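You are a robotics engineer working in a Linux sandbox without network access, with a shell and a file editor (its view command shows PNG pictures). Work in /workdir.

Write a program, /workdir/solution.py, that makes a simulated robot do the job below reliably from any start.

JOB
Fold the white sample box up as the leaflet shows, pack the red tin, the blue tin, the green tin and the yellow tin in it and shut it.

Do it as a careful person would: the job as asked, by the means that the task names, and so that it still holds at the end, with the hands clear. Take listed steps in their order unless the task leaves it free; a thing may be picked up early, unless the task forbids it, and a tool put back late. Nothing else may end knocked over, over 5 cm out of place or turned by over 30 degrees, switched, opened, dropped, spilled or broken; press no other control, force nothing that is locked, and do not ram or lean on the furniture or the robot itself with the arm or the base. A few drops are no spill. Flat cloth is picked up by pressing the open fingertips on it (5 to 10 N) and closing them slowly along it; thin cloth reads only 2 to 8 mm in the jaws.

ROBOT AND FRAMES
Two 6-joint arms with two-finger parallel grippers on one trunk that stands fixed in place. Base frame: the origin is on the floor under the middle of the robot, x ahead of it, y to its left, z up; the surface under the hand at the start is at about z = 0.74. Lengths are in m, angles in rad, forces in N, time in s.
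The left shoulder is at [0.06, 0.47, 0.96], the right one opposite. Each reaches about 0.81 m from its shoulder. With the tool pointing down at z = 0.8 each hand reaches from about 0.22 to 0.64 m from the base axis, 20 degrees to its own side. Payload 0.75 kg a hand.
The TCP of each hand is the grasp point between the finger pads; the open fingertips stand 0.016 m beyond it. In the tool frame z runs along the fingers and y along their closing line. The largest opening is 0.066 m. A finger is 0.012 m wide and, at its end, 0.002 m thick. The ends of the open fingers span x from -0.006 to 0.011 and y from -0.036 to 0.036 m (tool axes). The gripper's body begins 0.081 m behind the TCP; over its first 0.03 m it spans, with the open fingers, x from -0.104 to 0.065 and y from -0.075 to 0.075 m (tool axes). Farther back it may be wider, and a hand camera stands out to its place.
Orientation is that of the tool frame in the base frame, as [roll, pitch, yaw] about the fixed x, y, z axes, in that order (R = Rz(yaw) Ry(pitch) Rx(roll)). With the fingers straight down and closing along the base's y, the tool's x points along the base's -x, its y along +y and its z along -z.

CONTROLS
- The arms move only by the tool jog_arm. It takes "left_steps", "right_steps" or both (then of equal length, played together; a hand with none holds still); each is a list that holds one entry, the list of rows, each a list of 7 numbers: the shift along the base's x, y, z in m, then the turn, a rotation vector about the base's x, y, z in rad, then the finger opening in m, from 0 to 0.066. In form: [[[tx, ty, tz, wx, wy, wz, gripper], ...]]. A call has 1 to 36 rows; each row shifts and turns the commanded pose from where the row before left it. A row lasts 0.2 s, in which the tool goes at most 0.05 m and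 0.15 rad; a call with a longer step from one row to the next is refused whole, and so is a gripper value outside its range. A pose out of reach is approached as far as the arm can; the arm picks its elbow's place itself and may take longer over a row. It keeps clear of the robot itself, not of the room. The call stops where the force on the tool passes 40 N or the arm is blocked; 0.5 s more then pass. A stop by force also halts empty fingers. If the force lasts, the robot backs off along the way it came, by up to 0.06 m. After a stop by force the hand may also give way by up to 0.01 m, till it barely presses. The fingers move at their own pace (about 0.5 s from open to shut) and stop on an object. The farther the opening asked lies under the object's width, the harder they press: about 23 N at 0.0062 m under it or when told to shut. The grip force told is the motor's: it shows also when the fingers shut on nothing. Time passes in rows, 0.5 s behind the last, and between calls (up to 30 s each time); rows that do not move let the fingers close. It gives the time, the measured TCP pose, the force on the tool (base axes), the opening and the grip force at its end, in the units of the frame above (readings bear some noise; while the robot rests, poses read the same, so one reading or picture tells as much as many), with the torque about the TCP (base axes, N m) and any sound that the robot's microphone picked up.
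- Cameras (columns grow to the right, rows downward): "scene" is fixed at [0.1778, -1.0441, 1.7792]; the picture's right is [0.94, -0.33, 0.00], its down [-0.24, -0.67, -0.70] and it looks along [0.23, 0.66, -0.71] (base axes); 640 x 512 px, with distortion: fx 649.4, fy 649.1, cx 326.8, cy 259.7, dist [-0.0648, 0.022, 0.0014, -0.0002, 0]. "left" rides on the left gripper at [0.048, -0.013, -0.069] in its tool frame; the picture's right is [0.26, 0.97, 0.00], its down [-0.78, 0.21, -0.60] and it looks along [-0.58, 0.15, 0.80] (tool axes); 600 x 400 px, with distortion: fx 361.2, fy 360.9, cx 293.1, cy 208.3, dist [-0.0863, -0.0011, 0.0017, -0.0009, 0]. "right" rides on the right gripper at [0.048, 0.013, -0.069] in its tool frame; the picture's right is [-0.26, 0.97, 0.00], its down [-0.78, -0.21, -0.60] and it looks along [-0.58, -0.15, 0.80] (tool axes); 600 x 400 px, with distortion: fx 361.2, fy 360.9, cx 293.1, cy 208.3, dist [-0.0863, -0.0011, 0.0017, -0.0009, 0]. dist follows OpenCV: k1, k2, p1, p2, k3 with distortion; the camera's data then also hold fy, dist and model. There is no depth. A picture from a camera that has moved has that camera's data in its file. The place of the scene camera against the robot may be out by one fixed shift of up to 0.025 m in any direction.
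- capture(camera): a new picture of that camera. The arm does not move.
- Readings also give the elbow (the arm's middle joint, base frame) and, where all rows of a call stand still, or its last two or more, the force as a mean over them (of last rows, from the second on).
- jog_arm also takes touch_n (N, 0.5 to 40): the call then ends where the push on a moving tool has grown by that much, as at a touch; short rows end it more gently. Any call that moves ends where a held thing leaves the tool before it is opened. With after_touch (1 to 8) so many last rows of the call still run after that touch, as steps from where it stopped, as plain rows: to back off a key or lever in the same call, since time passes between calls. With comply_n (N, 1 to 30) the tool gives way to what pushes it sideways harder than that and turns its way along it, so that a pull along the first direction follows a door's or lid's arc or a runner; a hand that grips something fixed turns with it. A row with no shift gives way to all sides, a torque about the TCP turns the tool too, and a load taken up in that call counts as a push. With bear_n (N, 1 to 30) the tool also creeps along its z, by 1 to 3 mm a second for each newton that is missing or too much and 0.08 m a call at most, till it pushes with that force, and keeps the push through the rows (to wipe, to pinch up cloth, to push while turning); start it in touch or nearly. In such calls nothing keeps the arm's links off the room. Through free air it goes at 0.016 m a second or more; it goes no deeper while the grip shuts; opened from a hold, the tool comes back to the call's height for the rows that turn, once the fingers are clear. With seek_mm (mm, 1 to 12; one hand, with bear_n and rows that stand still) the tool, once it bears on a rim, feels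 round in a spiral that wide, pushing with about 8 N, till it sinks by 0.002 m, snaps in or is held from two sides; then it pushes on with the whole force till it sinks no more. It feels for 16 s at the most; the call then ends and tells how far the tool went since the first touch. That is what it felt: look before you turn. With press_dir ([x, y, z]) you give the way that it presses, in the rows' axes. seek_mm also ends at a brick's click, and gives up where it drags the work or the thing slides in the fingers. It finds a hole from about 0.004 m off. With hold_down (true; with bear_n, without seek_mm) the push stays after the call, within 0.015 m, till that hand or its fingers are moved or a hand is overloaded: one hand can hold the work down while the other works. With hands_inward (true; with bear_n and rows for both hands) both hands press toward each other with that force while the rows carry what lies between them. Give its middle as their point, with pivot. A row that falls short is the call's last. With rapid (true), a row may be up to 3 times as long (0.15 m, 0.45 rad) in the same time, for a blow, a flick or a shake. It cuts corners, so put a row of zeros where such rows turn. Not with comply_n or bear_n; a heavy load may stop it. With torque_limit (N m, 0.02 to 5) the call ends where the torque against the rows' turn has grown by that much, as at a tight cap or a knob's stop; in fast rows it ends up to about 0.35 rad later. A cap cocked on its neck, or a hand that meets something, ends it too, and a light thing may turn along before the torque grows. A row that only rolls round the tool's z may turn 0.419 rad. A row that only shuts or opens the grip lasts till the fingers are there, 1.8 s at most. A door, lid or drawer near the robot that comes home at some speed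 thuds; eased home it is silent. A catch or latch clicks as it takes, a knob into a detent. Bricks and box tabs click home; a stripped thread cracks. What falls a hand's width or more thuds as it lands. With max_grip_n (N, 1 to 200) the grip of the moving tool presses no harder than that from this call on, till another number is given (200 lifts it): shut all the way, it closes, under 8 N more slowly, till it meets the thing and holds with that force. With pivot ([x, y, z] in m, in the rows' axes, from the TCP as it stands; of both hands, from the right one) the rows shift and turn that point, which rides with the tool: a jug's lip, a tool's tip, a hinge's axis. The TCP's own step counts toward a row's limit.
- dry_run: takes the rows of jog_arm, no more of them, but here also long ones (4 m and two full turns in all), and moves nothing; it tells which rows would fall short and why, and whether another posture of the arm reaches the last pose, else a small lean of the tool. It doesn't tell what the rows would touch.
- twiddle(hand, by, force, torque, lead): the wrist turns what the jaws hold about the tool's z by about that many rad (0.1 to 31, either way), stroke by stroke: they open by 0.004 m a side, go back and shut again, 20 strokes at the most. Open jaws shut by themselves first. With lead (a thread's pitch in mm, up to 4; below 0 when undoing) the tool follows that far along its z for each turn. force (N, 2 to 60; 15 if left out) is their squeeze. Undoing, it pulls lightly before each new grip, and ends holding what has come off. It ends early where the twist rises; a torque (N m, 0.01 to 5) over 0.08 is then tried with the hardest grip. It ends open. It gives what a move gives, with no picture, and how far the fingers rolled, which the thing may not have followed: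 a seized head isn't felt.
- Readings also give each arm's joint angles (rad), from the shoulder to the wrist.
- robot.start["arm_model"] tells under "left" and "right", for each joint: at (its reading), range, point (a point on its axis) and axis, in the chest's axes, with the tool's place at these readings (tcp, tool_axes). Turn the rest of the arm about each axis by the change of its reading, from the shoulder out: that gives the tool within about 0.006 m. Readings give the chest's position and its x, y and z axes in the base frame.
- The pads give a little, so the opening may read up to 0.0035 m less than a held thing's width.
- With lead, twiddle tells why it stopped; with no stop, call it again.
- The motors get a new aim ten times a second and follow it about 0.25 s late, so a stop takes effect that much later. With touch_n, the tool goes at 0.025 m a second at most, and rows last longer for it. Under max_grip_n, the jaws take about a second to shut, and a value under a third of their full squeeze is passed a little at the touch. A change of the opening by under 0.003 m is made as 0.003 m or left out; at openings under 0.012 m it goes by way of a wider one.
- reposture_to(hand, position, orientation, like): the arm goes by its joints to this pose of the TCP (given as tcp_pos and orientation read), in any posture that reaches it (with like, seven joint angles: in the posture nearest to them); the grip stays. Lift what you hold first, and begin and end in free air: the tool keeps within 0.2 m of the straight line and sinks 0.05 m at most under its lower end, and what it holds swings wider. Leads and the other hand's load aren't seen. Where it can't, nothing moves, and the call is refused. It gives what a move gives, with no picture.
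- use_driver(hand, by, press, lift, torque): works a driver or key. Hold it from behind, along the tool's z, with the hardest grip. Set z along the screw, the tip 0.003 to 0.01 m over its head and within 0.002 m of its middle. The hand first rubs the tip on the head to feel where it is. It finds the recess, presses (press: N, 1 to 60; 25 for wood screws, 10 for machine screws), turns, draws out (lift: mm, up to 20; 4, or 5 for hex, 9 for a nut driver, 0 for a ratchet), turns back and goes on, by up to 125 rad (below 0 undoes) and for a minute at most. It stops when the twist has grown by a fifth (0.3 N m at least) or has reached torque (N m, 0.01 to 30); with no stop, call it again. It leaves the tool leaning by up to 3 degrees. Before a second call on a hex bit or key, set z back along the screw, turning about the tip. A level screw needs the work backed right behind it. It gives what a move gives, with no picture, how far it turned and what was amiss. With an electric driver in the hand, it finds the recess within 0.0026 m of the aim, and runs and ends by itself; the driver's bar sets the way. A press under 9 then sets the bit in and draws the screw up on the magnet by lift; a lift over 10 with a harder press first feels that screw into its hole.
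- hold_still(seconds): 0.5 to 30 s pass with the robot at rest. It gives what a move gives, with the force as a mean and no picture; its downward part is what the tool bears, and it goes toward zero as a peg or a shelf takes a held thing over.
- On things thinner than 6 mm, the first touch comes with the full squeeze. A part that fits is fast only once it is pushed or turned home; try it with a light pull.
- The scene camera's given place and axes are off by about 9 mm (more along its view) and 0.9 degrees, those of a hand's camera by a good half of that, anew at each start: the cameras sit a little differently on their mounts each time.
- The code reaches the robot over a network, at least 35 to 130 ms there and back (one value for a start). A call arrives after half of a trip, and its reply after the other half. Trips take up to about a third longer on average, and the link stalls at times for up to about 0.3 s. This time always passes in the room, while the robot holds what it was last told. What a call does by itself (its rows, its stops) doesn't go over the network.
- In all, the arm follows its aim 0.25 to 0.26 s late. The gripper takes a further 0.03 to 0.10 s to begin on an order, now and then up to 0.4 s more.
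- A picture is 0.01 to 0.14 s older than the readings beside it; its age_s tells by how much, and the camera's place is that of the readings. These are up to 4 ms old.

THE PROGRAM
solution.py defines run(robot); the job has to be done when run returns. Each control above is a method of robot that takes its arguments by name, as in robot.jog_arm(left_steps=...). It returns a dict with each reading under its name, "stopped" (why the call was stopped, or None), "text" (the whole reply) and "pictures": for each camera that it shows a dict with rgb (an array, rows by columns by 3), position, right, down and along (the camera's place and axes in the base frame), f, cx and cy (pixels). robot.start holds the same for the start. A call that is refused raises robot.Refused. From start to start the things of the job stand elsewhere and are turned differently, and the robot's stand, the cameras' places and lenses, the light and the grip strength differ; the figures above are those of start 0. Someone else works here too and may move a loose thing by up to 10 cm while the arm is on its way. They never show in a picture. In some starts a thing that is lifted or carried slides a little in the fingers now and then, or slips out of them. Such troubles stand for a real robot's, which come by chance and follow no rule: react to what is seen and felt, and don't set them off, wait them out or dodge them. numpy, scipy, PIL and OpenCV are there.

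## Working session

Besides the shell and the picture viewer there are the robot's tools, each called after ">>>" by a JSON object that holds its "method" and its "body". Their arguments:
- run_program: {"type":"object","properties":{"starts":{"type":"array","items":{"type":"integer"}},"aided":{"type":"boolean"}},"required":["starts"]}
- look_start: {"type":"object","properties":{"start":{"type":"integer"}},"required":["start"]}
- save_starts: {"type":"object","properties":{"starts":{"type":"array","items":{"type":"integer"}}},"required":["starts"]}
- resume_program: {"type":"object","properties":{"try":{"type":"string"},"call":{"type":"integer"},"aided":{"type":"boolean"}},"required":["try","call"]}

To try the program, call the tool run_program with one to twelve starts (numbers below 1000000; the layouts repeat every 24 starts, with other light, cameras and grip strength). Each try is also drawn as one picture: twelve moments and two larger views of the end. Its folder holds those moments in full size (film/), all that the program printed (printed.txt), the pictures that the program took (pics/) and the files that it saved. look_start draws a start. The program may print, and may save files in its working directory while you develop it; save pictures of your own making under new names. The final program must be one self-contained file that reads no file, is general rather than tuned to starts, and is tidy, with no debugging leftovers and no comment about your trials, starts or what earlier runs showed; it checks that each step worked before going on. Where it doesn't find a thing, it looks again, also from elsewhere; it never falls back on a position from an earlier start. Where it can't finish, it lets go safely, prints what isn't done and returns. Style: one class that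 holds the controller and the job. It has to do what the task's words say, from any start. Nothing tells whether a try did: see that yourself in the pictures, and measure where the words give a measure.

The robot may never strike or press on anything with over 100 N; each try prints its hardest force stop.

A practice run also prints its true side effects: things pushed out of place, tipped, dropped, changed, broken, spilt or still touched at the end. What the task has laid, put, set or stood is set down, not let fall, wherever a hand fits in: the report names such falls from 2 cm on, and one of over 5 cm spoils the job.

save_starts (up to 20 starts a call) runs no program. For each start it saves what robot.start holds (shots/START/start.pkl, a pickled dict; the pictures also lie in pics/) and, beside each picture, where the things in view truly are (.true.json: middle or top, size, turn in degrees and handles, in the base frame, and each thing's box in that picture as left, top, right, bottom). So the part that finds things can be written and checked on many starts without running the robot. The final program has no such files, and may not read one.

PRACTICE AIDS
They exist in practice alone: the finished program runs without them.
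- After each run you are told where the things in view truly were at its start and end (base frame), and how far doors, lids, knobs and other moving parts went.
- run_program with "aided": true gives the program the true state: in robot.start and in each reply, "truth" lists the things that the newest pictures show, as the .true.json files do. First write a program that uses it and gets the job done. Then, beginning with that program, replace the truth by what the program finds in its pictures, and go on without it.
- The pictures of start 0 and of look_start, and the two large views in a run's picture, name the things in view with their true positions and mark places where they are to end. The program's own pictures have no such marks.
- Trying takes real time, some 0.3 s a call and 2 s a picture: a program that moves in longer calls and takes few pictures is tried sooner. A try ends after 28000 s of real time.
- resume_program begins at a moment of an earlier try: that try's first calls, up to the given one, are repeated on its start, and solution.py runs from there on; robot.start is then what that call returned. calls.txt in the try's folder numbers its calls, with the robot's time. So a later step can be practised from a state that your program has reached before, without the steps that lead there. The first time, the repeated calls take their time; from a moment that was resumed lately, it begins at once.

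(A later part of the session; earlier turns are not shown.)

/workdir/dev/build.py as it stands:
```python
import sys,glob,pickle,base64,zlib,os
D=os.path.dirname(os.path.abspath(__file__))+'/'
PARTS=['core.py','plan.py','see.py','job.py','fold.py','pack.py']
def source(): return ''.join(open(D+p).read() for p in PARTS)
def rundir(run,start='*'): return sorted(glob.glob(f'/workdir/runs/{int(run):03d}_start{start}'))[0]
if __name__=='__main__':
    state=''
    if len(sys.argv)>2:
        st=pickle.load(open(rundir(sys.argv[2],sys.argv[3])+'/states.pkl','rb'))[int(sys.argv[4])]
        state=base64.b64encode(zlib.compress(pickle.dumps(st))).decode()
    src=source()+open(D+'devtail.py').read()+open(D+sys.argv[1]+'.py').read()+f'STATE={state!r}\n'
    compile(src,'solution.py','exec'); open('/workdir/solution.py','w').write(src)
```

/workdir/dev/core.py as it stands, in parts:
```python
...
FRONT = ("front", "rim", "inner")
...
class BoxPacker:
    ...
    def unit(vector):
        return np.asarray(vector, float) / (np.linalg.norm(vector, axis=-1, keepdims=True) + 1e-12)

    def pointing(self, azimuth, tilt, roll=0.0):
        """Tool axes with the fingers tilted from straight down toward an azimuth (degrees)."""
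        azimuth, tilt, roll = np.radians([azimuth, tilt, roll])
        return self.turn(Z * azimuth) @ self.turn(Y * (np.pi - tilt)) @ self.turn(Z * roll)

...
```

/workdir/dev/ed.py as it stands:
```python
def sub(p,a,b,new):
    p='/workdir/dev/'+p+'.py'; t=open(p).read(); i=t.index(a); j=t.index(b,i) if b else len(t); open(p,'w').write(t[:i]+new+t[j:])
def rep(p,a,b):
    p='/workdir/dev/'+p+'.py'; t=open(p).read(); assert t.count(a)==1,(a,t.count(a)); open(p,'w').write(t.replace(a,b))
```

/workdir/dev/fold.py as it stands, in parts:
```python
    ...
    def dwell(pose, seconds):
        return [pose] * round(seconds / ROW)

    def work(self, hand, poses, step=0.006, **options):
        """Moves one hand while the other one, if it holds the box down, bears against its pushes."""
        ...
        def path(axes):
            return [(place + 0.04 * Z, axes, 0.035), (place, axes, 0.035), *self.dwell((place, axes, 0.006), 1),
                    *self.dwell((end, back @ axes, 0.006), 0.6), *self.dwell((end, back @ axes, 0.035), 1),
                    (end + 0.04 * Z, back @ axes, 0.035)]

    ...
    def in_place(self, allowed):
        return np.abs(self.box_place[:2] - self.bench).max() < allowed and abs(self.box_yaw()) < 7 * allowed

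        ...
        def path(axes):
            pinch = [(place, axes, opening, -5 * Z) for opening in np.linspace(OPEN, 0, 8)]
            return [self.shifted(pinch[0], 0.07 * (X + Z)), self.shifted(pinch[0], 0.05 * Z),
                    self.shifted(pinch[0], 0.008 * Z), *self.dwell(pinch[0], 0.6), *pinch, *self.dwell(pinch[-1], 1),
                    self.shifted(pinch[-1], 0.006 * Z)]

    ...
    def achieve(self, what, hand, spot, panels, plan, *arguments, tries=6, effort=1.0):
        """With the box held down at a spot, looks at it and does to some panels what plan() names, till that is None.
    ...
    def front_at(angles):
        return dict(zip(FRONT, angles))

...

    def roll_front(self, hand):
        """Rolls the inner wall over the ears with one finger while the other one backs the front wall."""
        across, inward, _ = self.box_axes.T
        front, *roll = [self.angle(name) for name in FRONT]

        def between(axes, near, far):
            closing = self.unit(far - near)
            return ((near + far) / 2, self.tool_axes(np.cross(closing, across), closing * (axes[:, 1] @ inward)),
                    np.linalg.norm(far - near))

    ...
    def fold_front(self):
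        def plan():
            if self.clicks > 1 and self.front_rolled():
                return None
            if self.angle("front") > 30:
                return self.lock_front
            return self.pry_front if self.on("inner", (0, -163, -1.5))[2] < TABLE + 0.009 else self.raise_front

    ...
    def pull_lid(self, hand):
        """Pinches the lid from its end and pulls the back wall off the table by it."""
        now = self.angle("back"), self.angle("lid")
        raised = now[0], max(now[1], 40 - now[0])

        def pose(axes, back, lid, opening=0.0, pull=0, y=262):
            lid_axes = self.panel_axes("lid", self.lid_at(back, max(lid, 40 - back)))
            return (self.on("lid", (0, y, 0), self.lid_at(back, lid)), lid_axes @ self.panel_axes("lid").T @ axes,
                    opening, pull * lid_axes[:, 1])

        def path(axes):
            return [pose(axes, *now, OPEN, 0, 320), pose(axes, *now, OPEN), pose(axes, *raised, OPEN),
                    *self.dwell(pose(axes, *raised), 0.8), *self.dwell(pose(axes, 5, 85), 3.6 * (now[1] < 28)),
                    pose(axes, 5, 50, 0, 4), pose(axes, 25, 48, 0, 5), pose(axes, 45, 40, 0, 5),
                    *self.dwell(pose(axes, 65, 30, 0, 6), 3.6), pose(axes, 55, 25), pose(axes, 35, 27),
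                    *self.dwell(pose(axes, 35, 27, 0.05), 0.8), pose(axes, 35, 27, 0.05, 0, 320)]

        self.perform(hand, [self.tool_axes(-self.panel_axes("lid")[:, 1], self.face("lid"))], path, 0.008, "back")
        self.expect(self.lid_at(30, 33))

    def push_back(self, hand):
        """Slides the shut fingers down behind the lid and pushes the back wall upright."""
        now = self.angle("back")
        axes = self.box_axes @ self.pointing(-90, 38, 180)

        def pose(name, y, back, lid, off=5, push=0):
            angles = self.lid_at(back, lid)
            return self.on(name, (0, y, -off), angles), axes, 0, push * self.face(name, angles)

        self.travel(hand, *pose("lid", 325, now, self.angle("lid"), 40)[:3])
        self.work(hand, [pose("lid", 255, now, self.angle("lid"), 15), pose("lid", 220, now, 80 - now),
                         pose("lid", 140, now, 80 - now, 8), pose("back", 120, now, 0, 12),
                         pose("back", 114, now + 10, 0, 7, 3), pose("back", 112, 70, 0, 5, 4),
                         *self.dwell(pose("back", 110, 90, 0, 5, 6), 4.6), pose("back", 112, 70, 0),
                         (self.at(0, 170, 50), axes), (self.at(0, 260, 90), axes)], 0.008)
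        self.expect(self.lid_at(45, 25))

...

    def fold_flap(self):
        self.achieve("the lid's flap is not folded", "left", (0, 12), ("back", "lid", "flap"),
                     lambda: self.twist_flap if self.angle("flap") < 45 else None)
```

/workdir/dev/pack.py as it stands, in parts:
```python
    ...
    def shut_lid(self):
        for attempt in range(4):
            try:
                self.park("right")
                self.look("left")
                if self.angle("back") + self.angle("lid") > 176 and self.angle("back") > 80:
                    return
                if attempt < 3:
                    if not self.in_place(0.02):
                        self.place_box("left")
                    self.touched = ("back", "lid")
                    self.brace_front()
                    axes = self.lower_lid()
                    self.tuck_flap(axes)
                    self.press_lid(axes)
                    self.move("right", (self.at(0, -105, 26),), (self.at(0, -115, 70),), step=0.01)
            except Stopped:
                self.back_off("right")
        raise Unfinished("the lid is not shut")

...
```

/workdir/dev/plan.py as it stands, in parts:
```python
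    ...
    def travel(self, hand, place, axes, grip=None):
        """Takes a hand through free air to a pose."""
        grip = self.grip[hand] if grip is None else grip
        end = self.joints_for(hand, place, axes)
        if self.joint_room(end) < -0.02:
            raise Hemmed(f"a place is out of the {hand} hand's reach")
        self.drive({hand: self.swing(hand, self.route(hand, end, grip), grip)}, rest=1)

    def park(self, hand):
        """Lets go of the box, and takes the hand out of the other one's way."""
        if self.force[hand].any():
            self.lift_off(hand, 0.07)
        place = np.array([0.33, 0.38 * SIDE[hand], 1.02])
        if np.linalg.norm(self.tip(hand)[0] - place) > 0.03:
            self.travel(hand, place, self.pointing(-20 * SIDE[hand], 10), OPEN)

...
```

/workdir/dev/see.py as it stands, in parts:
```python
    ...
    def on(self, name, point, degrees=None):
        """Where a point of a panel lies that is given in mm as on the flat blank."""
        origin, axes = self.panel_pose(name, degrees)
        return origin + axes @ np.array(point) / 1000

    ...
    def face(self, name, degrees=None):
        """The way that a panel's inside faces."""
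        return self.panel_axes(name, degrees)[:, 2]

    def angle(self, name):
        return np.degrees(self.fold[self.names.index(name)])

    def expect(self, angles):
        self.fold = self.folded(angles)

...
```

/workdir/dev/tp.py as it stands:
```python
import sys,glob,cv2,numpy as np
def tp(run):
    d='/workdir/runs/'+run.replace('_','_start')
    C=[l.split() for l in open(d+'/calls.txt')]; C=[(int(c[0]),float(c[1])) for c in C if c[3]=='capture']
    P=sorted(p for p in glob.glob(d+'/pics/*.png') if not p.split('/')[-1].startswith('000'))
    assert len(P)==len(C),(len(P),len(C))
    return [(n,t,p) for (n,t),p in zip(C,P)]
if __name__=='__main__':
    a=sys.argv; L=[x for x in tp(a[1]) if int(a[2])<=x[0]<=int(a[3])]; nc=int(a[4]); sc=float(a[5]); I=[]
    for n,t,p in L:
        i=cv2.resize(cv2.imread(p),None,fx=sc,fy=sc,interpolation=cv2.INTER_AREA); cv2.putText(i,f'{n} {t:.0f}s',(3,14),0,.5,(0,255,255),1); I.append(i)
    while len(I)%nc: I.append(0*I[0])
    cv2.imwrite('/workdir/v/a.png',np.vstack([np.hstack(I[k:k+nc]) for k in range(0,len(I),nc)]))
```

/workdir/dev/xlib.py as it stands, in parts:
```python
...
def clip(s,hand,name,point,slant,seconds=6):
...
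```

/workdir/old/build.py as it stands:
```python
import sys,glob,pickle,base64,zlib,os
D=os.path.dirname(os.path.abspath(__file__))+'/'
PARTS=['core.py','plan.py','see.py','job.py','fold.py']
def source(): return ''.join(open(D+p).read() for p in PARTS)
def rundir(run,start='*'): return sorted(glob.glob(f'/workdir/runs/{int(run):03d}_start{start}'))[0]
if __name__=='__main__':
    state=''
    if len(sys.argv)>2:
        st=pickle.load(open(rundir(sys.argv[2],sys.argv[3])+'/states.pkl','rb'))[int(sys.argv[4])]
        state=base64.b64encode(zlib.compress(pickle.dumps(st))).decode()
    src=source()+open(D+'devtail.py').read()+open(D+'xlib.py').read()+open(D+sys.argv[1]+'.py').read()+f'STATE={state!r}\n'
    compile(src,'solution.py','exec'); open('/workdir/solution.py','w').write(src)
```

```bash
cd /workdir; python3 dev/tp.py 071_91 256 315 3 0.85; awk '/STEP 11/,/STEP 12/' runs/058_start49/notes.txt | grep -v snap | cut -c1-230
```

```text
227: STEP 11 fold_front 925 75
228: r[-84, -365, 276] e[1, -1, -3] g66 F12 box [413, -10, 742] y2 t0 beL=85 sL=88 beR=84 sR=90 feL=84 feR=85 <travel
229: l[28, 69, 69] e[-1, 1, -2] g0 F8 box [412, -9, 742] y2 t0 beL=85 sL=88 beR=84 sR=90 feL=84 feR=85 <lift_off
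230: l[0, 114, 173] e[0, -1, 1] g66 F18 box [412, -9, 742] y2 t0 beL=85 sL=88 beR=84 sR=90 feL?=84 feR=85 <travel
231: refit 1   323/352 d[0, 0] -0.0 
232: l[0, 51, 62] e[0, 1, 0] g0 F5 box [412, -9, 742] y2 t0 beL=85 sL=88 beR=84 sR=90 feL=84 feR=85 <travel
233: l[3, 50, 6] e[3, 0, 4] g0 F14 box [412, -10, 741] y2 t0 beL=85 sL=88 beR=84 sR=90 feL=84 feR=85 <hold
234: l[4, 49, 6] e[4, -1, 4] g0 F27 box [413, -11, 741] y2 t0 beL=85 sL=88 beR=84 sR=90 feL=84 feR=85 <hold
235: r[-1, -139, 173] e[-1, 1, 1] g66 F19 box [413, -11, 741] y2 t0 beL=85 sL=88 beR=84 sR=90 feL=84 feR=85 <travel
236: refit 1   306/310 d[0, -2] 0.2 
237: r[5, -137, 37] e[0, 0, 2] g66 F6 box [413, -11, 741] y2 t0 beL=85 sL=88 beR=84 sR=90 feL=84 feR=85 <travel
238: l[4, 53, 6] e[5, -2, 4] g0 F26 r[3, -125, 25] e[-1, -19, -18] g66 F18 box [414, -11, 741] y2 t0 beL=85 sL=88 beR=84 sR=90 feL=84 inner=9 front=6 rim=10 feR=85 <pry_front
239: l[4, 53, 6] e[5, -2, 4] g0 F25 r[0, -106, 35] e[-5, 0, -7] g66 F18 box [414, -11, 741] y2 t0 beL=85 sL=88 beR=84 sR=90 feL=84 inner=12 front=12 rim=35 feR=85 <pry_front
240: l[4, 53, 6] e[5, -2, 4] g0 F22 r[4, -132, 40] e[-1, -1, -3] g66 F18 box [414, -11, 741] y2 t0 beL=85 sL=88 beR=84 sR=90 feL=84 inner=2 rim=16 feR=85 <pry_front
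241: r[1, -142, 173] e[1, -1, 2] g66 F20 box [414, -11, 741] y2 t0 beL=85 sL=88 beR=84 sR=90 feL=84 inner?=2 rim?=16 feR=85 <travel
243: r[-55, -133, 175] e[0, 0, -3] g66 F18 box [414, -11, 741] y2 t0 beL=85 sL=88 beR=84 sR=90 feL=84 inner?=2 rim?=16 feR=85 <travel
244: refit 2   495/631 d[-1, -2] -0.0 *inner=30/18
244: refit 2   570/601 d[-1, -2] 0.0 *front=3/-0
244: refit 2   570/601 d[-1, -2] 0.0 *front=3/-0
245: r[0, -155, 56] e[0, 0, 1] g36 F6 box [414, -11, 741] y2 t0 beL=85 sL=88 beR=84 sR=90 feL?=84 inner=2 rim=16 feR=85 <travel
246: l[4, 52, 6] e[5, -2, 4] g0 F21 r[-1, -74, 77] e[-1, -21, 3] g36 F15 box [414, -11, 741] y2 t0 beL=85 sL=88 beR=84 sR=89 feL=88 inner=8 front=72 rim=27 feR=88 <raise_front
247: l[4, 52, 6] e[5, -2, 4] g0 F23 r[-1, -53, 74] e[-1, 0, 0] g36 F15 box [414, -11, 741] y2 t0 beL=85 sL=88 beR=84 sR=89 feL=90 inner=8 front=91 rim=27 feR=90 <raise_front
248: l[4, 52, 5] e[5, -2, 4] g0 F23 r[1, -111, 112] e[1, -2, -3] g36 F9 box [415, -11, 741] y2 t0 beL=85 sL=88 beR=84 sR=89 feL=84 inner=3 front=48 rim=16 feR=86 <raise_front
249: r[0, -140, 173] e[0, 1, 1] g66 F19 box [415, -11, 741] y2 t0 beL=85 sL=88 beR=84 sR=89 feL=84 inner=3 front=48 rim?=16 feR=86 <travel
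251: r[-56, -133, 175] e[-1, 0, -2] g66 F16 box [415, -11, 741] y2 t0 beL=85 sL=88 beR=84 sR=89 feL=84 inner=3 front=48 rim?=16 feR=86 <travel
252: refit 2   468/648 d[-1, -1] 0.1 *inner=80/68
252: refit 2   620/654 d[0, -1] 0.1 *inner=64/68
252: refit 2   620/654 d[0, -1] 0.1 *inner=64/68
253: r[0, -148, 71] e[0, -1, 1] g40 F6 box [415, -11, 741] y2 t0 beL=85 sL=88 beR=84 sR=89 feL?=84 inner=3 front=48 rim=16 feR=86 <travel
254: l[3, 51, 6] e[5, -3, 4] g0 F22 r[-1, -69, 29] e[-1, 10, 22] g37 F14 box [415, -11, 741] y2 t0 beL=85 sL=89 beR=84 sR=89 feL=90 inner=13 front=91 rim=89 feR=90 <roll_front
255: l[3, 51, 7] e[6, -3, 5] g0 F4 r[0, -70, 17] e[0, 8, 10] g25 F1 box [415, -11, 742] y2 t0 beL=85 sL=90 beR=84 sR=90 feL=89 inner=49 front=88 rim=98 feR=89 <roll_front
255: 255 STOP row 7 (right hand): the held thing left the tool;
256: box [415, -11, 742] y2 t0 beL=85 sL=90 beR=84 sR=90 feL=89 inner=49 front=88 rim=98 feR=89 <take_over
257: box [415, -11, 742] y2 t0 beL=85 sL=90 beR=84 sR=90 feL=89 inner=49 front=88 rim=98 feR=89 <take_over
258: l[3, 51, 6] e[5, -3, 4] g0 F18 r[1, -72, 9] e[1, 7, 2] g21 F29 box [414, -11, 742] y2 t0 beL=85 sL=90 beR=84 sR=90 feL=89 inner=65 front=88 rim=93 feR=89 <roll_front
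259: l[3, 51, 6] e[5, -3, 4] g0 F18 r[0, -75, 10] e[0, 4, 3] g14 F16 box [413, -11, 741] y1 t0 beL=85 sL=90 beR=84 sR=90 feL=90 inner=98 front=89 rim=73 feR=90 <squeeze_front
260: l[3, 51, 6] e[5, -3, 4] g0 F18 r[-1, -77, 6] e[-1, 1, 1] g8 F16 box [414, -11, 743] y2 t1 back=1 beL=85 sL=90 beR=84 sR=90 feL=90 inner=107 front=90 rim=73 feR=90 <squeeze_front
261: r[-1, -77, 7] e[-1, 1, 0] g9 F8 box [414, -11, 743] y2 t1 back=1 beL=85 sL=90 beR=84 sR=90 feL=90 inner=107 front=90 rim=73 feR=90 <lock_front
262: r[-2, -77, 2] e[-2, 1, -1] g10 F18 box [414, -11, 741] y2 t0 beL=85 sL=90 beR=84 sR=90 feL=90 inner=101 front=90 rim=79 feR=90 <lock_front
263: r[-2, -77, 2] e[-2, 1, -1] g9 F22 box [414, -11, 741] y2 t0 beL=85 sL=90 beR=84 sR=90 feL=90 inner=101 front=90 rim=80 feR=90 <lock_front
264: r[-2, -77, 2] e[-2, 1, -1] g9 F23 box [414, -11, 741] y2 t0 beL=85 sL=90 beR=84 sR=90 feL=90 inner=101 front=90 rim=80 feR=90 <lock_front
265: r[-1, -75, 13] e[-1, 1, -3] g16 F8 box [414, -11, 741] y2 t0 beL=85 sL=90 beR=84 sR=90 feL=90 inner=99 front=89 rim=80 feR=90 <lock_front
266: r[-1, -80, 14] e[-1, -1, -2] g30 F23 box [414, -11, 741] y2 t0 beL=85 sL=90 beR=84 sR=90 feL=90 inner=99 front=89 rim=80 feR=90 <lock_front
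267: r[0, -79, 63] e[0, -1, -3] g30 F9 box [414, -11, 741] y2 t0 beL=85 sL=90 beR=84 sR=90 feL=90 inner=99 front=89 rim=80 feR=90 <lift_off
268: r[-1, -142, 169] e[-1, -1, -3] g66 F12 box [414, -11, 741] y2 t0 beL=85 sL=90 beR=84 sR=90 feL?=90 inner=99 front=89 rim=80 feR=90 <travel
270: r[-55, -133, 175] e[0, 0, -2] g66 F19 box [414, -11, 741] y2 t0 beL=85 sL=90 beR=84 sR=90 feL?=90 inner=99 front=89 rim=80 feR=90 <travel
271: refit 2   504/524 d[0, 1] -0.1 
271: refit 2   504/524 d[0, 1] -0.1 
271: refit 2   504/524 d[0, 1] -0.1 
272: r[0, -64, 62] e[0, 1, 2] g50 F5 box [414, -11, 741] y2 t0 beL=85 sL=90 beR=84 sR=90 feL=90 inner=99 front=89 rim=80 feR=90 <travel
273: l[3, 49, 6] e[5, -3, 4] g0 F18 r[0, -64, 9] e[0, 1, 2] g50 F6 box [414, -11, 741] y2 t0 beL=85 sL=90 beR=84 sR=90 feL=90 inner=99 front=89 rim=80 feR=90 <lock_front
274: l[3, 50, 6] e[5, -2, 4] g0 F20 r[1, -78, 5] e[1, 1, -2] g8 F22 box [414, -9, 742] y1 t0 beL=85 sL=90 beR=84 sR=90 feL=90 inner=100 front=90 rim=81 feR=90 <squeeze_front
275: r[1, -78, 5] e[1, 1, -2] g9 F16 box [414, -9, 742] y1 t0 beL=85 sL=90 beR=84 sR=90 feL=90 inner=100 front=90 rim=81 feR=90 <lock_front
276: r[0, -75, 15] e[0, 1, -1] g15 F11 box [413, -9, 741] y1 t0 beL=85 sL=90 beR=84 sR=90 feL=90 inner=98 front=89 rim=81 feR=90 <lock_front
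277: r[0, -80, 14] e[0, -1, -2] g30 F23 box [413, -9, 741] y1 t0 beL=85 sL=90 beR=84 sR=90 feL=90 inner=98 front=89 rim=81 feR=90 <lock_front
278: r[0, -79, 64] e[0, -1, -2] g30 F8 box [413, -9, 741] y1 t0 beL=85 sL=90 beR=84 sR=90 feL=90 inner=98 front=89 rim=81 feR=90 <lift_off
279: r[-2, -141, 169] e[-2, -1, -3] g66 F14 box [414, -9, 741] y1 t0 beL=85 sL=90 beR=84 sR=90 feL?=90 inner=98 front=89 rim=81 feR=90 <travel
281: r[-55, -133, 175] e[0, 0, -2] g66 F19 box [414, -9, 741] y1 t0 beL=85 sL=90 beR=84 sR=90 feL?=90 inner=98 front=89 rim=81 feR=90 <travel
282: refit 2   503/523 d[0, 1] 0.2 
282: refit 2   502/523 d[0, 1] 0.2 
282: refit 2   502/523 d[0, 1] 0.2 
282: STEP 12 fold_back 1186 103
```

View /workdir/v/a.png

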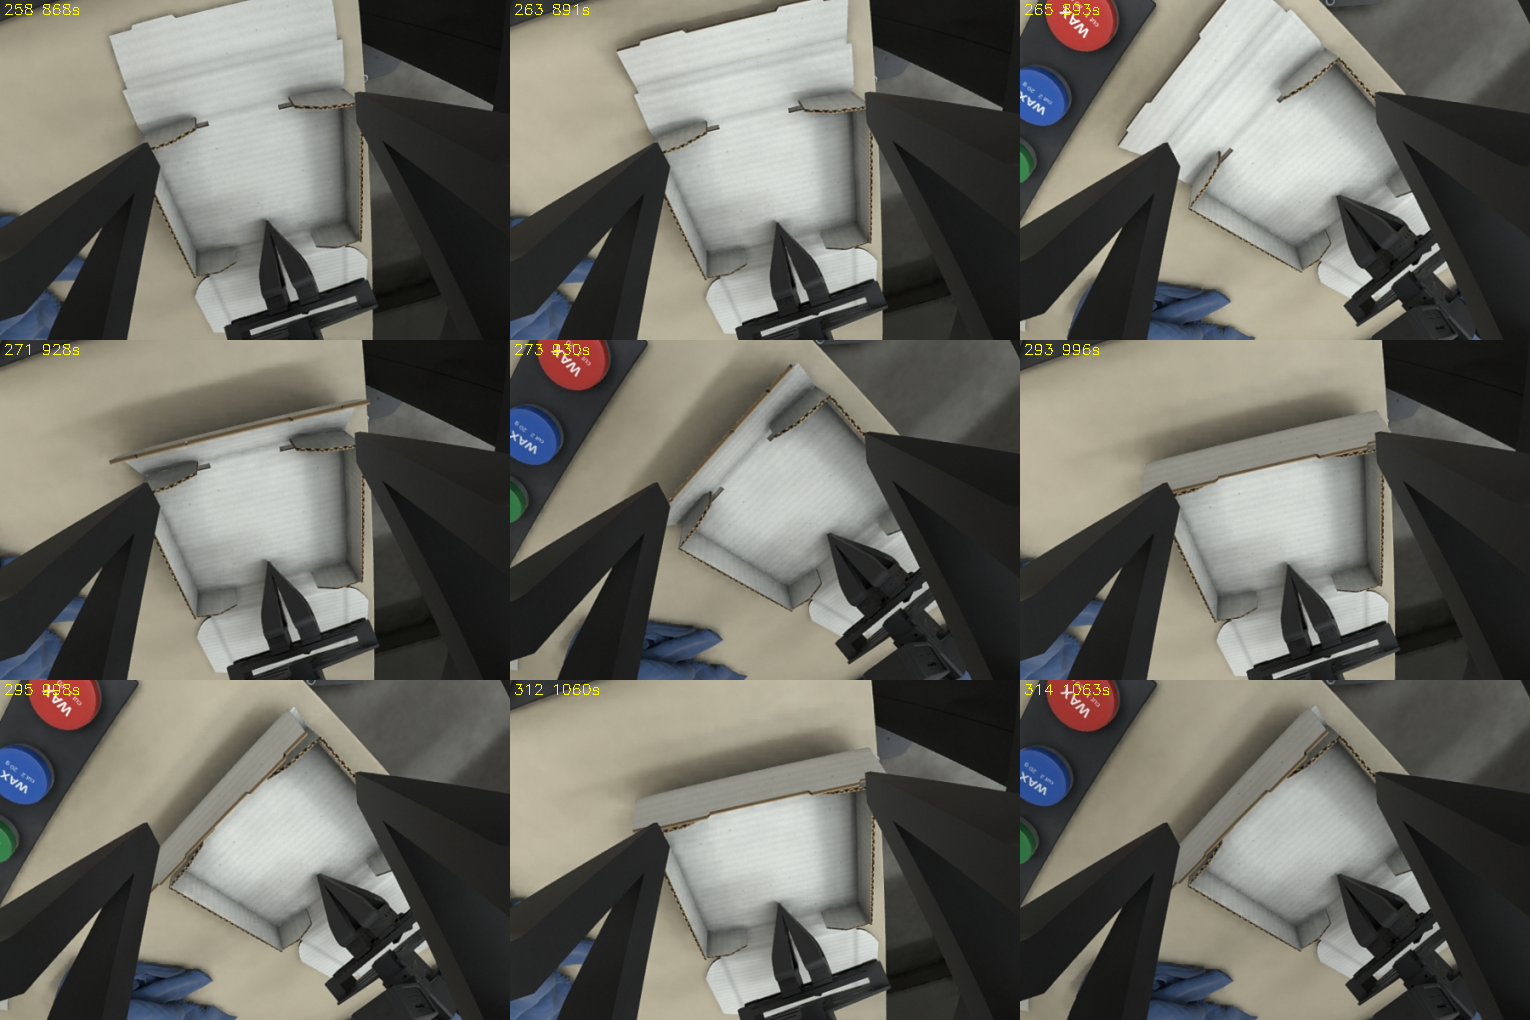

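```bash
cd /workdir; cat dev/core.py; cat dev/f.sh dev/q.sh; cat dev/ed.py
```

```text
"""Folds the white sample box, packs the four tins in it and shuts it."""
import contextlib
import functools
import itertools
import re

import cv2
import numpy as np
from scipy.optimize import least_squares
from scipy.spatial.transform import Rotation

HANDS = ("left", "right")
OTHER = {"left": "right", "right": "left"}
SIDE = {"left": 1, "right": -1}
X, Y, Z = np.eye(3)
TABLE = 0.74
OPEN = 0.066
ROW = 0.2
HOLD = 15  # N with which a hand holds the box down
BENCH = (0.392, -0.005)  # where both hands reach every part of the box

# The arm: links, joint ranges, the hand camera's mount and the middle of the fingertips (tool axes).
SHOULDER = {hand: np.array([0.06, 0.47 * SIDE[hand], 0.96]) for hand in HANDS}
UPPER_ARM = np.array([0.05955, 0.0, 0.3])
FOREARM = 0.3
WRIST_TO_TCP = 0.19974
JOINT_LOW = np.array([-3.0, -1.7, 0.27, -2.9, 0.25, -3.0])
JOINT_HIGH = np.array([3.0, 1.21, 3.0, 2.9, 2.17, 3.0])
BENT = 0.6  # the elbow's angle from which the arm is well clear of its full stretch
SOFTNESS = np.array([0.37, 0.31, 0.16, 0.7, 0.7, 0.5])  # degrees per N m
CAMERA_PLACE = {hand: np.array([0.0477, -0.0126 * SIDE[hand], -0.0692]) for hand in HANDS}
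CAMERA_TURN = {"left": np.radians([-31.15, -23.98, 72.48]), "right": np.radians([-25.67, -33.36, 100.85])}
TIP = np.array([0.004, 0.0, 0.0151])
CORNER = 0.0047
# The hand's body as blocks (middle, half size) from the fingertips: rail, camera bar and wrist.
BODY = np.array([[[-0.002, 0, -0.105], [0.018, 0.072, 0.017]],
                 [[-0.025, 0, -0.122], [0.087, 0.024, 0.03]],
                 [[-0.004, 0, -0.185], [0.033, 0.036, 0.065]]])
# Spread of an arm's unknowns: joint zeros, its foot's shift and lean, its camera's shift and turn.
ARM_SPREAD = np.r_[[0.03] * 6, [0.005] * 3, [0.004] * 2, [0.006] * 3, [0.008] * 3]

# The blank in mm, as it lies flat: x runs to its right side, y to the lid. Each panel has a parent,
# a point on its crease, the crease's axis and the right half (or right one of a pair) of its outline.
CARD = 0.003
BLANK = (
    ("floor", None, (0, 0), (1, 0), [(91.5, -81.5), (91.5, 81.5)]),
    ("side*", "floor", (91.5, 0), (0, -1), [(91.5, -78.3), (130.8, -78.3), (130.8, 78.3), (91.5, 78.3)]),
    ("front ear*", "side*", (0, -78.3), (-1, 0),
     [(94.7, -127.5), (118.6, -127.5), (128.9, -108.5), (128.9, -78.3), (94.7, -78.3)]),
    ("back ear*", "side*", (0, 78.3), (1, 0), [(94.5, 78.3), (128.5, 78.3), (128.5, 104), (118.4, 124), (94.5, 124)]),
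    ("front", "floor", (0, -81.5), (-1, 0), [(91.5, -120.5), (91.5, -81.5)]),
    ("rim", "front", (0, -120.5), (-1, 0), [(87.3, -127.5), (87.3, -120.5)]),
    ("inner", "rim", (0, -127.5), (-1, 0), [(85, -163), (87.3, -127.5)]),
    ("back", "floor", (0, 81.5), (1, 0), [(91.5, 81.5), (91.5, 120.5)]),
    ("lid", "back", (0, 120.5), (1, 0), [(87.2, 120.5), (87.2, 271), (80, 274)]),
    ("wing*", "lid", (87.2, 0), (0, -1),
     [(87.2, 126), (94.5, 128.2), (101.5, 134), (109, 144), (117.3, 160), (117.3, 253), (87.2, 265)]),
    ("flap", "lid", (0, 274), (1, 0), [(80, 274), (71, 300.5)]),
)
TAB = [(33, -163), (34, -166), (65, -166), (66, -163)]
SLOT = [(32, -72.5), (68, -72.5), (68, -76.5), (32, -76.5)]
FRONT = ("front", "rim", "inner")
LOCKED = ({"front": 89, "rim": 82, "inner": 97}
          | {f"{name} {which}": 90 for name in ("side", "front ear") for which in HANDS})
# Creases that are searched for together in the pictures: least and greatest angle and step in degrees.
CREASE_SEARCHES = (*({f"side {which}": (-4, 130, 2)} for which in HANDS),
                   *({f"{end} ear {which}": (-80, 130, 2)} for end in ("front", "back") for which in HANDS),
                   {"front": (0, 96, 3), "rim": (2, 82, 20), "inner": (-10, 98, 4)},
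                   {"back": (0, 93, 3), "lid": (-6, 102, 1.5)},
                   *({name: (-80, 140, 2)} for name in ("wing left", "wing right", "flap")))

# Each tin's hue, the hue's reach, its least saturation and its place in the box in mm.
TINS = {"red": (0, 16, 0.42, (-40, 31)), "blue": (222, 22, 0.5, (40, 31)),
        "green": (138, 28, 0.35, (-40, -25)), "yellow": (45, 12, 0.6, (40, -25))}
ROUND, IN_PART = 0.8, 0.45  # share of its circle that a tin fills when it shows whole, and in part
TIN_LID, TIN_GRIP, CARRY = TABLE + 0.018, TABLE + 0.0095, TABLE + 0.056


class Unfinished(Exception):
    """A step could not be done."""


class Stopped(Unfinished):
    """The robot stopped a move."""


class Hemmed(Unfinished):
    """A hand has no room for a move."""


class BoxPacker:
    """The controller and the job."""

    def __init__(self, robot):
        self.robot = robot
        self.reading = robot.start
        self.calibration = {hand: np.zeros(len(ARM_SPREAD)) for hand in HANDS}
        self.aim = {hand: self.joints(hand) for hand in HANDS}
        self.goal = {hand: self.joints(hand) for hand in HANDS}
        self.way = {hand: np.ones(6) for hand in HANDS}
        self.remainder = {hand: np.zeros(6) for hand in HANDS}
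        self.astray, self.touched = (), ()
        self.carrying, self.clicks = False, 0
        self.tins, self.bench = {}, np.array(BENCH)
        self.grip = {hand: OPEN for hand in HANDS}
        self.force = {hand: np.zeros(3) for hand in HANDS}
        self.effort = dict.fromkeys(HANDS, 1.0)
        self.leaflet_foot = 0.6
        self.build_blank()
        self.box_place = np.array([0.0, 0.0, TABLE + CARD / 2])
        self.box_axes = np.eye(3)
        self.fold = np.zeros(len(self.names))

    # ------------------------------------------------------------------ kinematics

    @staticmethod
    def turn(vector):
        """Matrix of a rotation vector."""
        x, y, z = vector
        angle = np.sqrt(x * x + y * y + z * z) + 1e-12
        cross = np.array([[0, -z, y], [z, 0, -x], [-y, x, 0]]) / angle
        return np.eye(3) + np.sin(angle) * cross + (1 - np.cos(angle)) * cross @ cross

    @staticmethod
    def turn_vector(matrix):
        return Rotation.from_matrix(matrix).as_rotvec()

    @staticmethod
    def unit(vector):
        return np.asarray(vector, float) / (np.linalg.norm(vector, axis=-1, keepdims=True) + 1e-12)

    def pointing(self, azimuth, tilt, roll=0.0):
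        """Tool axes with the fingers tilted from straight down toward an azimuth (degrees)."""
        azimuth, tilt, roll = np.radians([azimuth, tilt, roll])
        return self.turn(Z * azimuth) @ self.turn(Y * (np.pi - tilt)) @ self.turn(Z * roll)

    def tool_axes(self, along, closing):
        """Tool axes with the fingers along one way and closing as nearly as can be along another."""
        across = self.unit(np.cross(closing, along))
        return np.column_stack([across, np.cross(self.unit(along), across), self.unit(along)])

    def links(self, hand, q):
        """Elbow, wrist, TCP, tool axes and joint axes for the joint angles q."""
        frames = [np.eye(3)]
        for axis, angle in zip((Z, Y, Y, Z, Y, Z), q):
            frames.append(frames[-1] @ self.turn(axis * angle))
        elbow = SHOULDER[hand] + frames[2] @ UPPER_ARM
        wrist = elbow + frames[3][:, 2] * FOREARM
        axes = np.array([frame[:, column] for frame, column in zip(frames, (2, 1, 1, 2, 1, 2))])
        return elbow, wrist, wrist + frames[6][:, 2] * WRIST_TO_TCP, frames[6], axes

    def solve(self, hand, tcp, axes):
        """Joint angles for a TCP pose; out of reach, the elbow's angle lies under its range."""
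        wrist = tcp - WRIST_TO_TCP * axes[:, 2] - SHOULDER[hand]
        upper, crank = np.linalg.norm(UPPER_ARM), np.arctan2(UPPER_ARM[0], UPPER_ARM[2])
        cosine = (wrist @ wrist - upper ** 2 - FOREARM ** 2) / (2 * upper * FOREARM)
        bend = np.arccos(np.clip(cosine, -1, 1))
        waist = np.arctan2(wrist[1], wrist[0])
        shoulder = (np.arctan2(np.hypot(*wrist[:2]), wrist[2]) - crank
                    - np.arctan2(FOREARM * np.sin(bend), upper + FOREARM * np.cos(bend)))
        rest = (self.turn(Z * waist) @ self.turn(Y * (shoulder + bend + crank))).T @ axes
        return np.array([waist, shoulder, bend + crank - max(cosine - 1, 0), np.arctan2(rest[1, 2], rest[0, 2]),
                         np.arccos(np.clip(rest[2, 2], -1, 1)), np.arctan2(rest[2, 1], -rest[2, 0])])

    def joints(self, hand):
        """Joint angles as read; the TCP reading tells them more finely than the encoders do."""
        axes = Rotation.from_euler("xyz", self.reading[hand + "_orientation"]).as_matrix()
        return self.solve(hand, np.array(self.reading[hand + "_tcp_pos"]), axes)

    def tip(self, hand, q=None, calibration=None):
        """True place and axes of the fingertips for read joint angles."""
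        c = self.calibration[hand] if calibration is None else calibration
        _, _, tcp, axes, _ = self.links(hand, (self.joints(hand) if q is None else q) + c[:6])
        lean = self.turn([c[9], c[10], 0])
        return SHOULDER[hand] + c[6:9] + lean @ (tcp + axes @ TIP - SHOULDER[hand]), lean @ axes

    def joints_for(self, hand, place, axes):
        """The joint readings at which the fingertips truly have this pose."""
        c = self.calibration[hand]
        back = self.turn([c[9], c[10], 0]).T
        tcp = SHOULDER[hand] + back @ (place - axes @ TIP - SHOULDER[hand] - c[6:9])
        return self.solve(hand, tcp, back @ axes) - c[:6]

    def camera(self, hand, q=None, calibration=None):
        """True place and axes (right, down, along) of a hand's camera."""
        c = self.calibration[hand] if calibration is None else calibration
        place, axes = self.tip(hand, q, c)
        return (place + axes @ (CAMERA_PLACE[hand] + c[11:14] - TIP),
                axes @ self.turn(c[14:17]) @ self.turn(CAMERA_TURN[hand]))

    @staticmethod
    def joint_room(q):
        """How far the joints are from the ends of their ranges; negative beyond them."""
        return min(np.min(q - JOINT_LOW), np.min(JOINT_HIGH - q))

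    # ------------------------------------------------------------------ motion

    def call(self, name, **arguments):
        reply = getattr(self.robot, name)(**arguments)
        if "left_tcp_pos" in reply:
            self.reading = reply
        self.clicks += str(reply.get("heard")).count("click")
        return reply

    def lead(self, hand, q, way, force):
        """How far the joints' aims must lead them against weight and friction, and to bear on things."""
        elbow, wrist, tcp, axes, joint_axes = self.links(hand, q)
        shoulder = SHOULDER[hand]
        pivots = np.array([shoulder, shoulder, elbow, wrist, wrist, wrist])
        load = np.zeros(6)
        for mass, place, bearers in ((0.79, shoulder + 0.85 * (elbow - shoulder), 2),
                                     (0.73, elbow + 0.62 * (wrist - elbow), 3),
                                     (0.71, wrist + axes @ [-0.02, 0, 0.1], 6)):
            arm = place - pivots
            load[:bearers] += 9.81 * mass * (arm[:, 0] * joint_axes[:, 1] - arm[:, 1] * joint_axes[:, 0])[:bearers]
        sag = load * [0, 0.19, 0.09, 0.7, 0.7, 0.5]
        sag -= np.cross(joint_axes, tcp + axes @ TIP - pivots) @ force * SOFTNESS
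        friction = np.abs(load) * [0, 0.10, 0, 0, 0, 0] + [0.17, 0.25, 0.4, 0.15, 0.25, 0.2]
        return np.radians(way * friction - sag)

    def drive(self, tracks, rest=0, **options):
        """Plays tracks of (joint angles, opening, force), one row each, with sag and friction allowed for."""
        tracks = {hand: [(self.goal[hand], self.grip[hand], self.force[hand])] for hand in self.astray} | tracks
        count = max(len(track) for track in tracks.values()) + rest
        aims = [{} for _ in range(count)]
        for hand, track in tracks.items():
            extreme = self.goal[hand]
            for aim, (q, grip, force) in zip(aims, track + track[-1:] * count):
                change = (q - extreme) * self.way[hand]
                self.way[hand] = np.where(change < -0.0012, -self.way[hand], self.way[hand])
                extreme = np.where((change > 0) | (change < -0.0012), q, extreme)
                lead = self.lead(hand, q, self.way[hand], self.effort[hand] * force)
                aim[hand] = np.clip(q + lead, JOINT_LOW - 0.05, JOINT_HIGH + 0.005), grip
            self.goal[hand], self.grip[hand], self.force[hand] = track[-1]
        self.play(aims, options)

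    def play(self, aims, options):
        """Sends the arms through their aims; goes on after a stop that only says that card left the fingers."""
        self.astray = ()
        while aims:
            rows, sent, sources = {hand: [] for hand in aims[0]}, dict(self.aim), []
            for number, aim in enumerate(aims):
                for step in self.steps_to(aim, sent)[:36 - len(sources)]:
                    for hand, q in step.items():
                        rows[hand].append(self.rounded(hand, self.row(hand, sent[hand], q)) + [float(aim[hand][1])])
                    sent.update(step)
                    sources.append(number)
            reply = self.call("jog_arm", **{hand + "_steps": [rows[hand]] for hand in rows}, **options)
            stop = reply["stopped"] or next((key for key in reply if "out of reach" in key), None)
            if not stop:
                self.aim = sent
                whole = all(np.allclose(sent[hand], q) for hand, (q, _) in aims[sources[-1]].items())
                aims = aims[sources[-1] + whole:]
                continue
            before = dict(self.aim)
            for hand in HANDS:
                self.take_over(hand)
            row = re.search(r"in row (\d+)", reply["text"])
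            if self.carrying or "held thing" not in stop or not row:
                self.astray = HANDS
                for hand in rows:
                    spared = f"({OTHER[hand]} hand)" in stop
                    self.effort[hand] *= 1 if spared else 0.85
                    if spared and self.force[hand][2] == -HOLD:
                        self.force[hand] = -HOLD * Z
                    else:
                        self.goal[hand], self.force[hand] = self.joints(hand), 0 * Z
                raise Stopped(stop)
            aims = [{hand: (before[hand], self.grip[hand]) for hand in HANDS} | aim
                    for aim in aims[sources[int(row.group(1)) - 1]:]]

    def take_over(self, hand):
        """Sets the arm's aim so that it stays where it stands, and the aim is known."""
        q = np.clip(self.joints(hand), JOINT_LOW, JOINT_HIGH)
        self.aim[hand] = q + self.lead(hand, q, 0, 0 * Z)
        _, _, tcp, axes, _ = self.links(hand, self.aim[hand])
        try:
            self.call("reposture_to", hand=hand, position=tcp.tolist(), like=self.reading[hand + "_joint angles"],
                      orientation=Rotation.from_matrix(axes).as_euler("xyz").tolist())
        except self.robot.Refused:
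            self.aim[hand] = q

    def steps_to(self, aim, start):
        """The way to an aim in as few equal steps as the rows' limits allow."""
        for parts in itertools.count(1):
            steps = [{hand: start[hand] + (q - start[hand]) * k / parts for hand, (q, _) in aim.items()}
                     for k in range(parts + 1)]
            rows = [self.row(hand, a[hand], b[hand]) for a, b in zip(steps, steps[1:]) for hand in aim]
            if np.all(np.linalg.norm(np.reshape(rows, (-1, 2, 3)), axis=2) < [0.049, 0.148]):
                return steps[1:]

    def row(self, hand, start, end):
        (here, here_axes), (there, there_axes) = (self.links(hand, q)[2:4] for q in (start, end))
        return np.r_[there - here, self.turn_vector(there_axes @ here_axes.T)]

    def rounded(self, hand, row):
        """A row as finely as the robot takes it; what is rounded off is added to the next one."""
        exact = row + self.remainder[hand]
        self.remainder[hand] = exact - exact.round(4)
        return exact.round(4).tolist()

    def line(self, hand, poses, step):
        """Track along straight lines through poses of (place, axes[, opening[, force]])."""
        last, track = (*self.tip(hand, self.goal[hand]), self.grip[hand], self.force[hand]), []
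        for pose in poses:
            pose = tuple(pose) + last[len(pose):]
            shift, twist, push = pose[0] - last[0], self.turn_vector(pose[1] @ last[1].T), pose[3] - last[3]
            count = int(np.max(np.linalg.norm([shift, twist, push], axis=1) / [step, min(20 * step, 0.13), 6])) + 1
            for share in np.arange(1, count + 1) / count:
                q = self.joints_for(hand, last[0] + share * shift, self.turn(share * twist) @ last[1])
                track.append((q, pose[2], last[3] + share * push))
            last = pose
        return track

    def move(self, hand, *poses, step=0.006, **options):
        """Moves the fingertips in straight lines; step is the way per row."""
        self.drive({hand: self.line(hand, poses, step)}, **options)

    def press(self, hand, force):
        """Changes the force with which a hand bears on what it touches."""
        self.move(hand, (*self.tip(hand, self.goal[hand]), self.grip[hand], force))

    def swing(self, hand, stations, grip):
        """Track through joint-angle stations in free air, slowing toward the end."""
        q, track = self.goal[hand], []
        for station in stations:
            way = np.linalg.norm(self.tip(hand, station)[0] - self.tip(hand, q)[0])
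            count = int(max(way / 0.035, np.abs(station - q).max() / 0.125)) + 1
            track += [(q + (station - q) * k / count, grip, 0 * Z) for k in range(1, count + 1)]
            q = station
        before = track[-2][0] if len(track) > 1 else self.goal[hand]
        return track[:-1] + [(before + (q - before) * share, grip, 0 * Z) for share in (0.6, 0.9, 1.0)]
#!/bin/bash
python3 /workdir/dev/fake.py "$@" 2>&1 | grep -e why -e Unf -e '!!' -e Error -e ==
#!/bin/bash
# q.sh RUN START LO HI [names to drop]
grep -v -e '<travel' -e snap -e take_over -e ': fit' -e ': left' -e ': right' /workdir/runs/$(printf %03d $1)_start$2/notes.txt | awk -F: "\$1>=$3 && \$1<=$4" | sed -E "s/ (${5:-zz})\??=-?[0-9]+//g; s/ [a-zA-Z]+\??=-?[12]\b//g; s/ t0//" | cut -c1-${6:-150}
def sub(p,a,b,new):
    p='/workdir/dev/'+p+'.py'; t=open(p).read(); i=t.index(a); j=t.index(b,i) if b else len(t); open(p,'w').write(t[:i]+new+t[j:])
def rep(p,a,b):
    p='/workdir/dev/'+p+'.py'; t=open(p).read(); assert t.count(a)==1,(a,t.count(a)); open(p,'w').write(t.replace(a,b))
```

```bash
cd /workdir; cat > /tmp/e.py <<'E'
import sys; sys.path.insert(0,'/workdir/dev')
from ed import *
rep('fold','''        now = self.angle("back")
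        axes = self.box_axes @ self.pointing(-90, 38, 180)
''','''        start, now = (self.angle("back"), self.angle("lid")), max(self.angle("back"), 25)
        axes = self.box_axes @ self.pointing(-90, 38, 180)
''')
rep('fold','''*pose("lid", 325, now, self.angle("lid"), 40)[:3])''','''*pose("lid", 325, *start, 40)[:3])''')
rep('fold','''pose("lid", 255, now, self.angle("lid"), 15)''','''pose("lid", 255, *start, 15)''')
sub('fold','    def fold_flap(self):',None,'''    def fold_flap(self):
        """Folds the flap, and puts up the back wall again, which sinks under that."""
        def plan():
            return self.twist_flap if self.angle("flap") < 45 else self.push_back if self.angle("back") < 36 else None

        self.achieve("the lid's flap is not folded", "left", (0, 12), ("back", "lid", "flap"), plan)
''')
rep('pack','''                if attempt < 3:
                    if not self.in_place(0.02):
''','''                if attempt < 3:
                    if self.angle("back") < 26:
                        self.fold_flap()
                        self.park("right")
                    if not self.in_place(0.02):
''')
rep('fold','''    def roll_front(self, hand):
''','''    def crease_rim(self, hand):
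        """Pushes on the inner wall close to its crease, so that it is the rim that folds over the ears."""
        front, rim, inner = [self.angle(name) for name in FRONT]

        def pose(front, rim, push=0, off=0):
            angles = self.front_at((front, rim, inner))
            axes = self.box_axes @ self.pointing(90, np.clip(180 - front - rim - inner, 0, 50))
            return (self.on("inner", (0, -138, -1.5 - off), angles), axes, 0,
                    push * self.unit(self.face("rim", angles) + self.face("inner", angles)))

        self.travel(hand, *pose(front, rim, 0, 30)[:3])
        self.work(hand, [pose(front, rim, 0, 2), pose(88, rim, 3),
                         *(pose(88, *stage) for stage in np.linspace((rim, 8), (80, 13), 16)),
                         *self.dwell(pose(88, 80, 13), 4), pose(88, 50), pose(60, 45, 0, 5), pose(55, 45, 0, 30)], 0.004)
        self.expect(self.front_at((52, 48, inner)))

    def roll_front(self, hand):
''')
rep('fold','''                return self.lock_front
''','''                return self.crease_rim if self.angle("rim") < min(self.angle("inner") - 22, 30) else self.lock_front
''')
E
python3 /tmp/e.py; python3 dev/build.py xa; dev/f.sh; cat dev/fake.py | head -70
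```

```text
==  0@0 1@31 2@33 3@92 4@110 5@121 6@145 7@162 8@181 9@191 10@210 11@220 12@257 13@292 14@310 15@327 16@345 17@348 18@366 19@383 20@401 21@419 22@443 444 1319
"""dry test of an experiment with an ideal robot (no pictures)"""
import sys,pickle,numpy as np
from scipy.spatial.transform import Rotation as Ro
G={}; exec(compile(open('/workdir/solution.py').read(),'/workdir/solution.py','exec'),G)
class Fake:
    class Refused(Exception): pass
    def __init__(s): s.start={} if G['STATE'] else pickle.load(open('/workdir/shots/%s/start.pkl'%(sys.argv[1:] or ['7'])[0],'rb')); s.t=0
    def reply(s):
        r={'stopped':None,'text':'','time_s':s.t}; s.d.clicks=2
        for h in G['HANDS']:
            _,_,p,A,_=s.d.links(h,s.d.goal[h]); r[h+'_tcp_pos']=p; r[h+'_orientation']=Ro.from_matrix(A).as_euler('xyz'); r[h+'_grip_width']=s.d.grip[h]; r[h+'_joint angles']=[0]*7
            r[h+'_mean force']=r[h+'_wrist_torque']=r[h+'_wrist_force']=[0,0,0]
            if s.d.joint_room(s.d.goal[h])<0: print('   !! joint room',h,s.d.goal[h])
            g=s.d.room_gap(s.d.hand_points(s.d.tip(h,s.d.goal[h]),0)[1])
            if g<0.003: print('   !! room',h,round(g,4),s.d.n,G['rd'](s.d.inbox(s.d.tip(h,s.d.goal[h])[0])))
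        gap=s.d.arm_gap(s.d.goal,s.d.grip)
        if gap<0.004: print('   !! arm gap',round(gap,3),s.d.n)
        return r
    def jog_arm(s,**k): s.t+=0.6+0.2*len((k.get('left_steps') or k.get('right_steps'))[0]); return s.reply()
    def reposture_to(s,**k): return s.reply()
    def dry_run(s,**k): return {'text':''}
    def hold_still(s,**k): return s.reply()
    def capture(s,camera): return {'stopped':None,'pictures':PICS}
PICS=pickle.load(open('/workdir/shots/7/start.pkl','rb'))['pictures']
f=Fake(); d=G['Dev'](f); f.d=d
if not G['STATE']:
    import json,glob
    K=(sys.argv[1:] or ['7'])[0]
    B=[t for fn in glob.glob(f'/workdir/shots/{K}/pics/*.true.json') for t in (lambda j:j if isinstance(j,list) else j.get('things',j))(json.load(open(fn))) if t['name']=='white sample box'][0]
    def sight(v):
        if d.box_place[0]==0: d.box_place=np.r_[B['centre'][:2],.7415]; d.box_axes=d.turn([0,0,np.radians(B['yaw'])])
        return True
    def cloth(s,views):
        y={'2':60,'5':-80,'11':70,'15':40,'16':180,'20':100,'22':60}.get(K)
        s.cl=getattr(s,'cl',0)+1
        if y is None or s.cl>1: return np.zeros((0,3)),np.zeros(0)
        return np.array([s.at(x,y,3) for x in(120,125,130,152)]),np.array([-.01,-.005,0,.022])
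    G['Dev'].find_cloth=cloth
    G['Dev'].sight_blank=lambda s,v,t:sight(v); G['Dev'].calibrate=lambda s,v:[1]
G['Dev'].recognise=lambda *a,**k:True
TY=float((sys.argv[2:] or [-.24])[0]); TX=float((sys.argv[3:] or [.4])[0])
def st(s,v):
    for i,c in enumerate(G['TINS']): s.tins.setdefault(c,np.array([TX+.078*i,TY]))
    return {c:(1,p) for c,p in s.tins.items()}
G['Dev'].sight_tins=st; G['Dev'].has_tin=lambda s:True
if G['STATE'] and d.tr and getattr(d,'cheat',True): d.use_truth()
G['Dev'].use_truth=lambda *a,**k:None
try: G['exp'](d)
finally: print('==',getattr(d,'marks',''),d.n,round(f.t))
```

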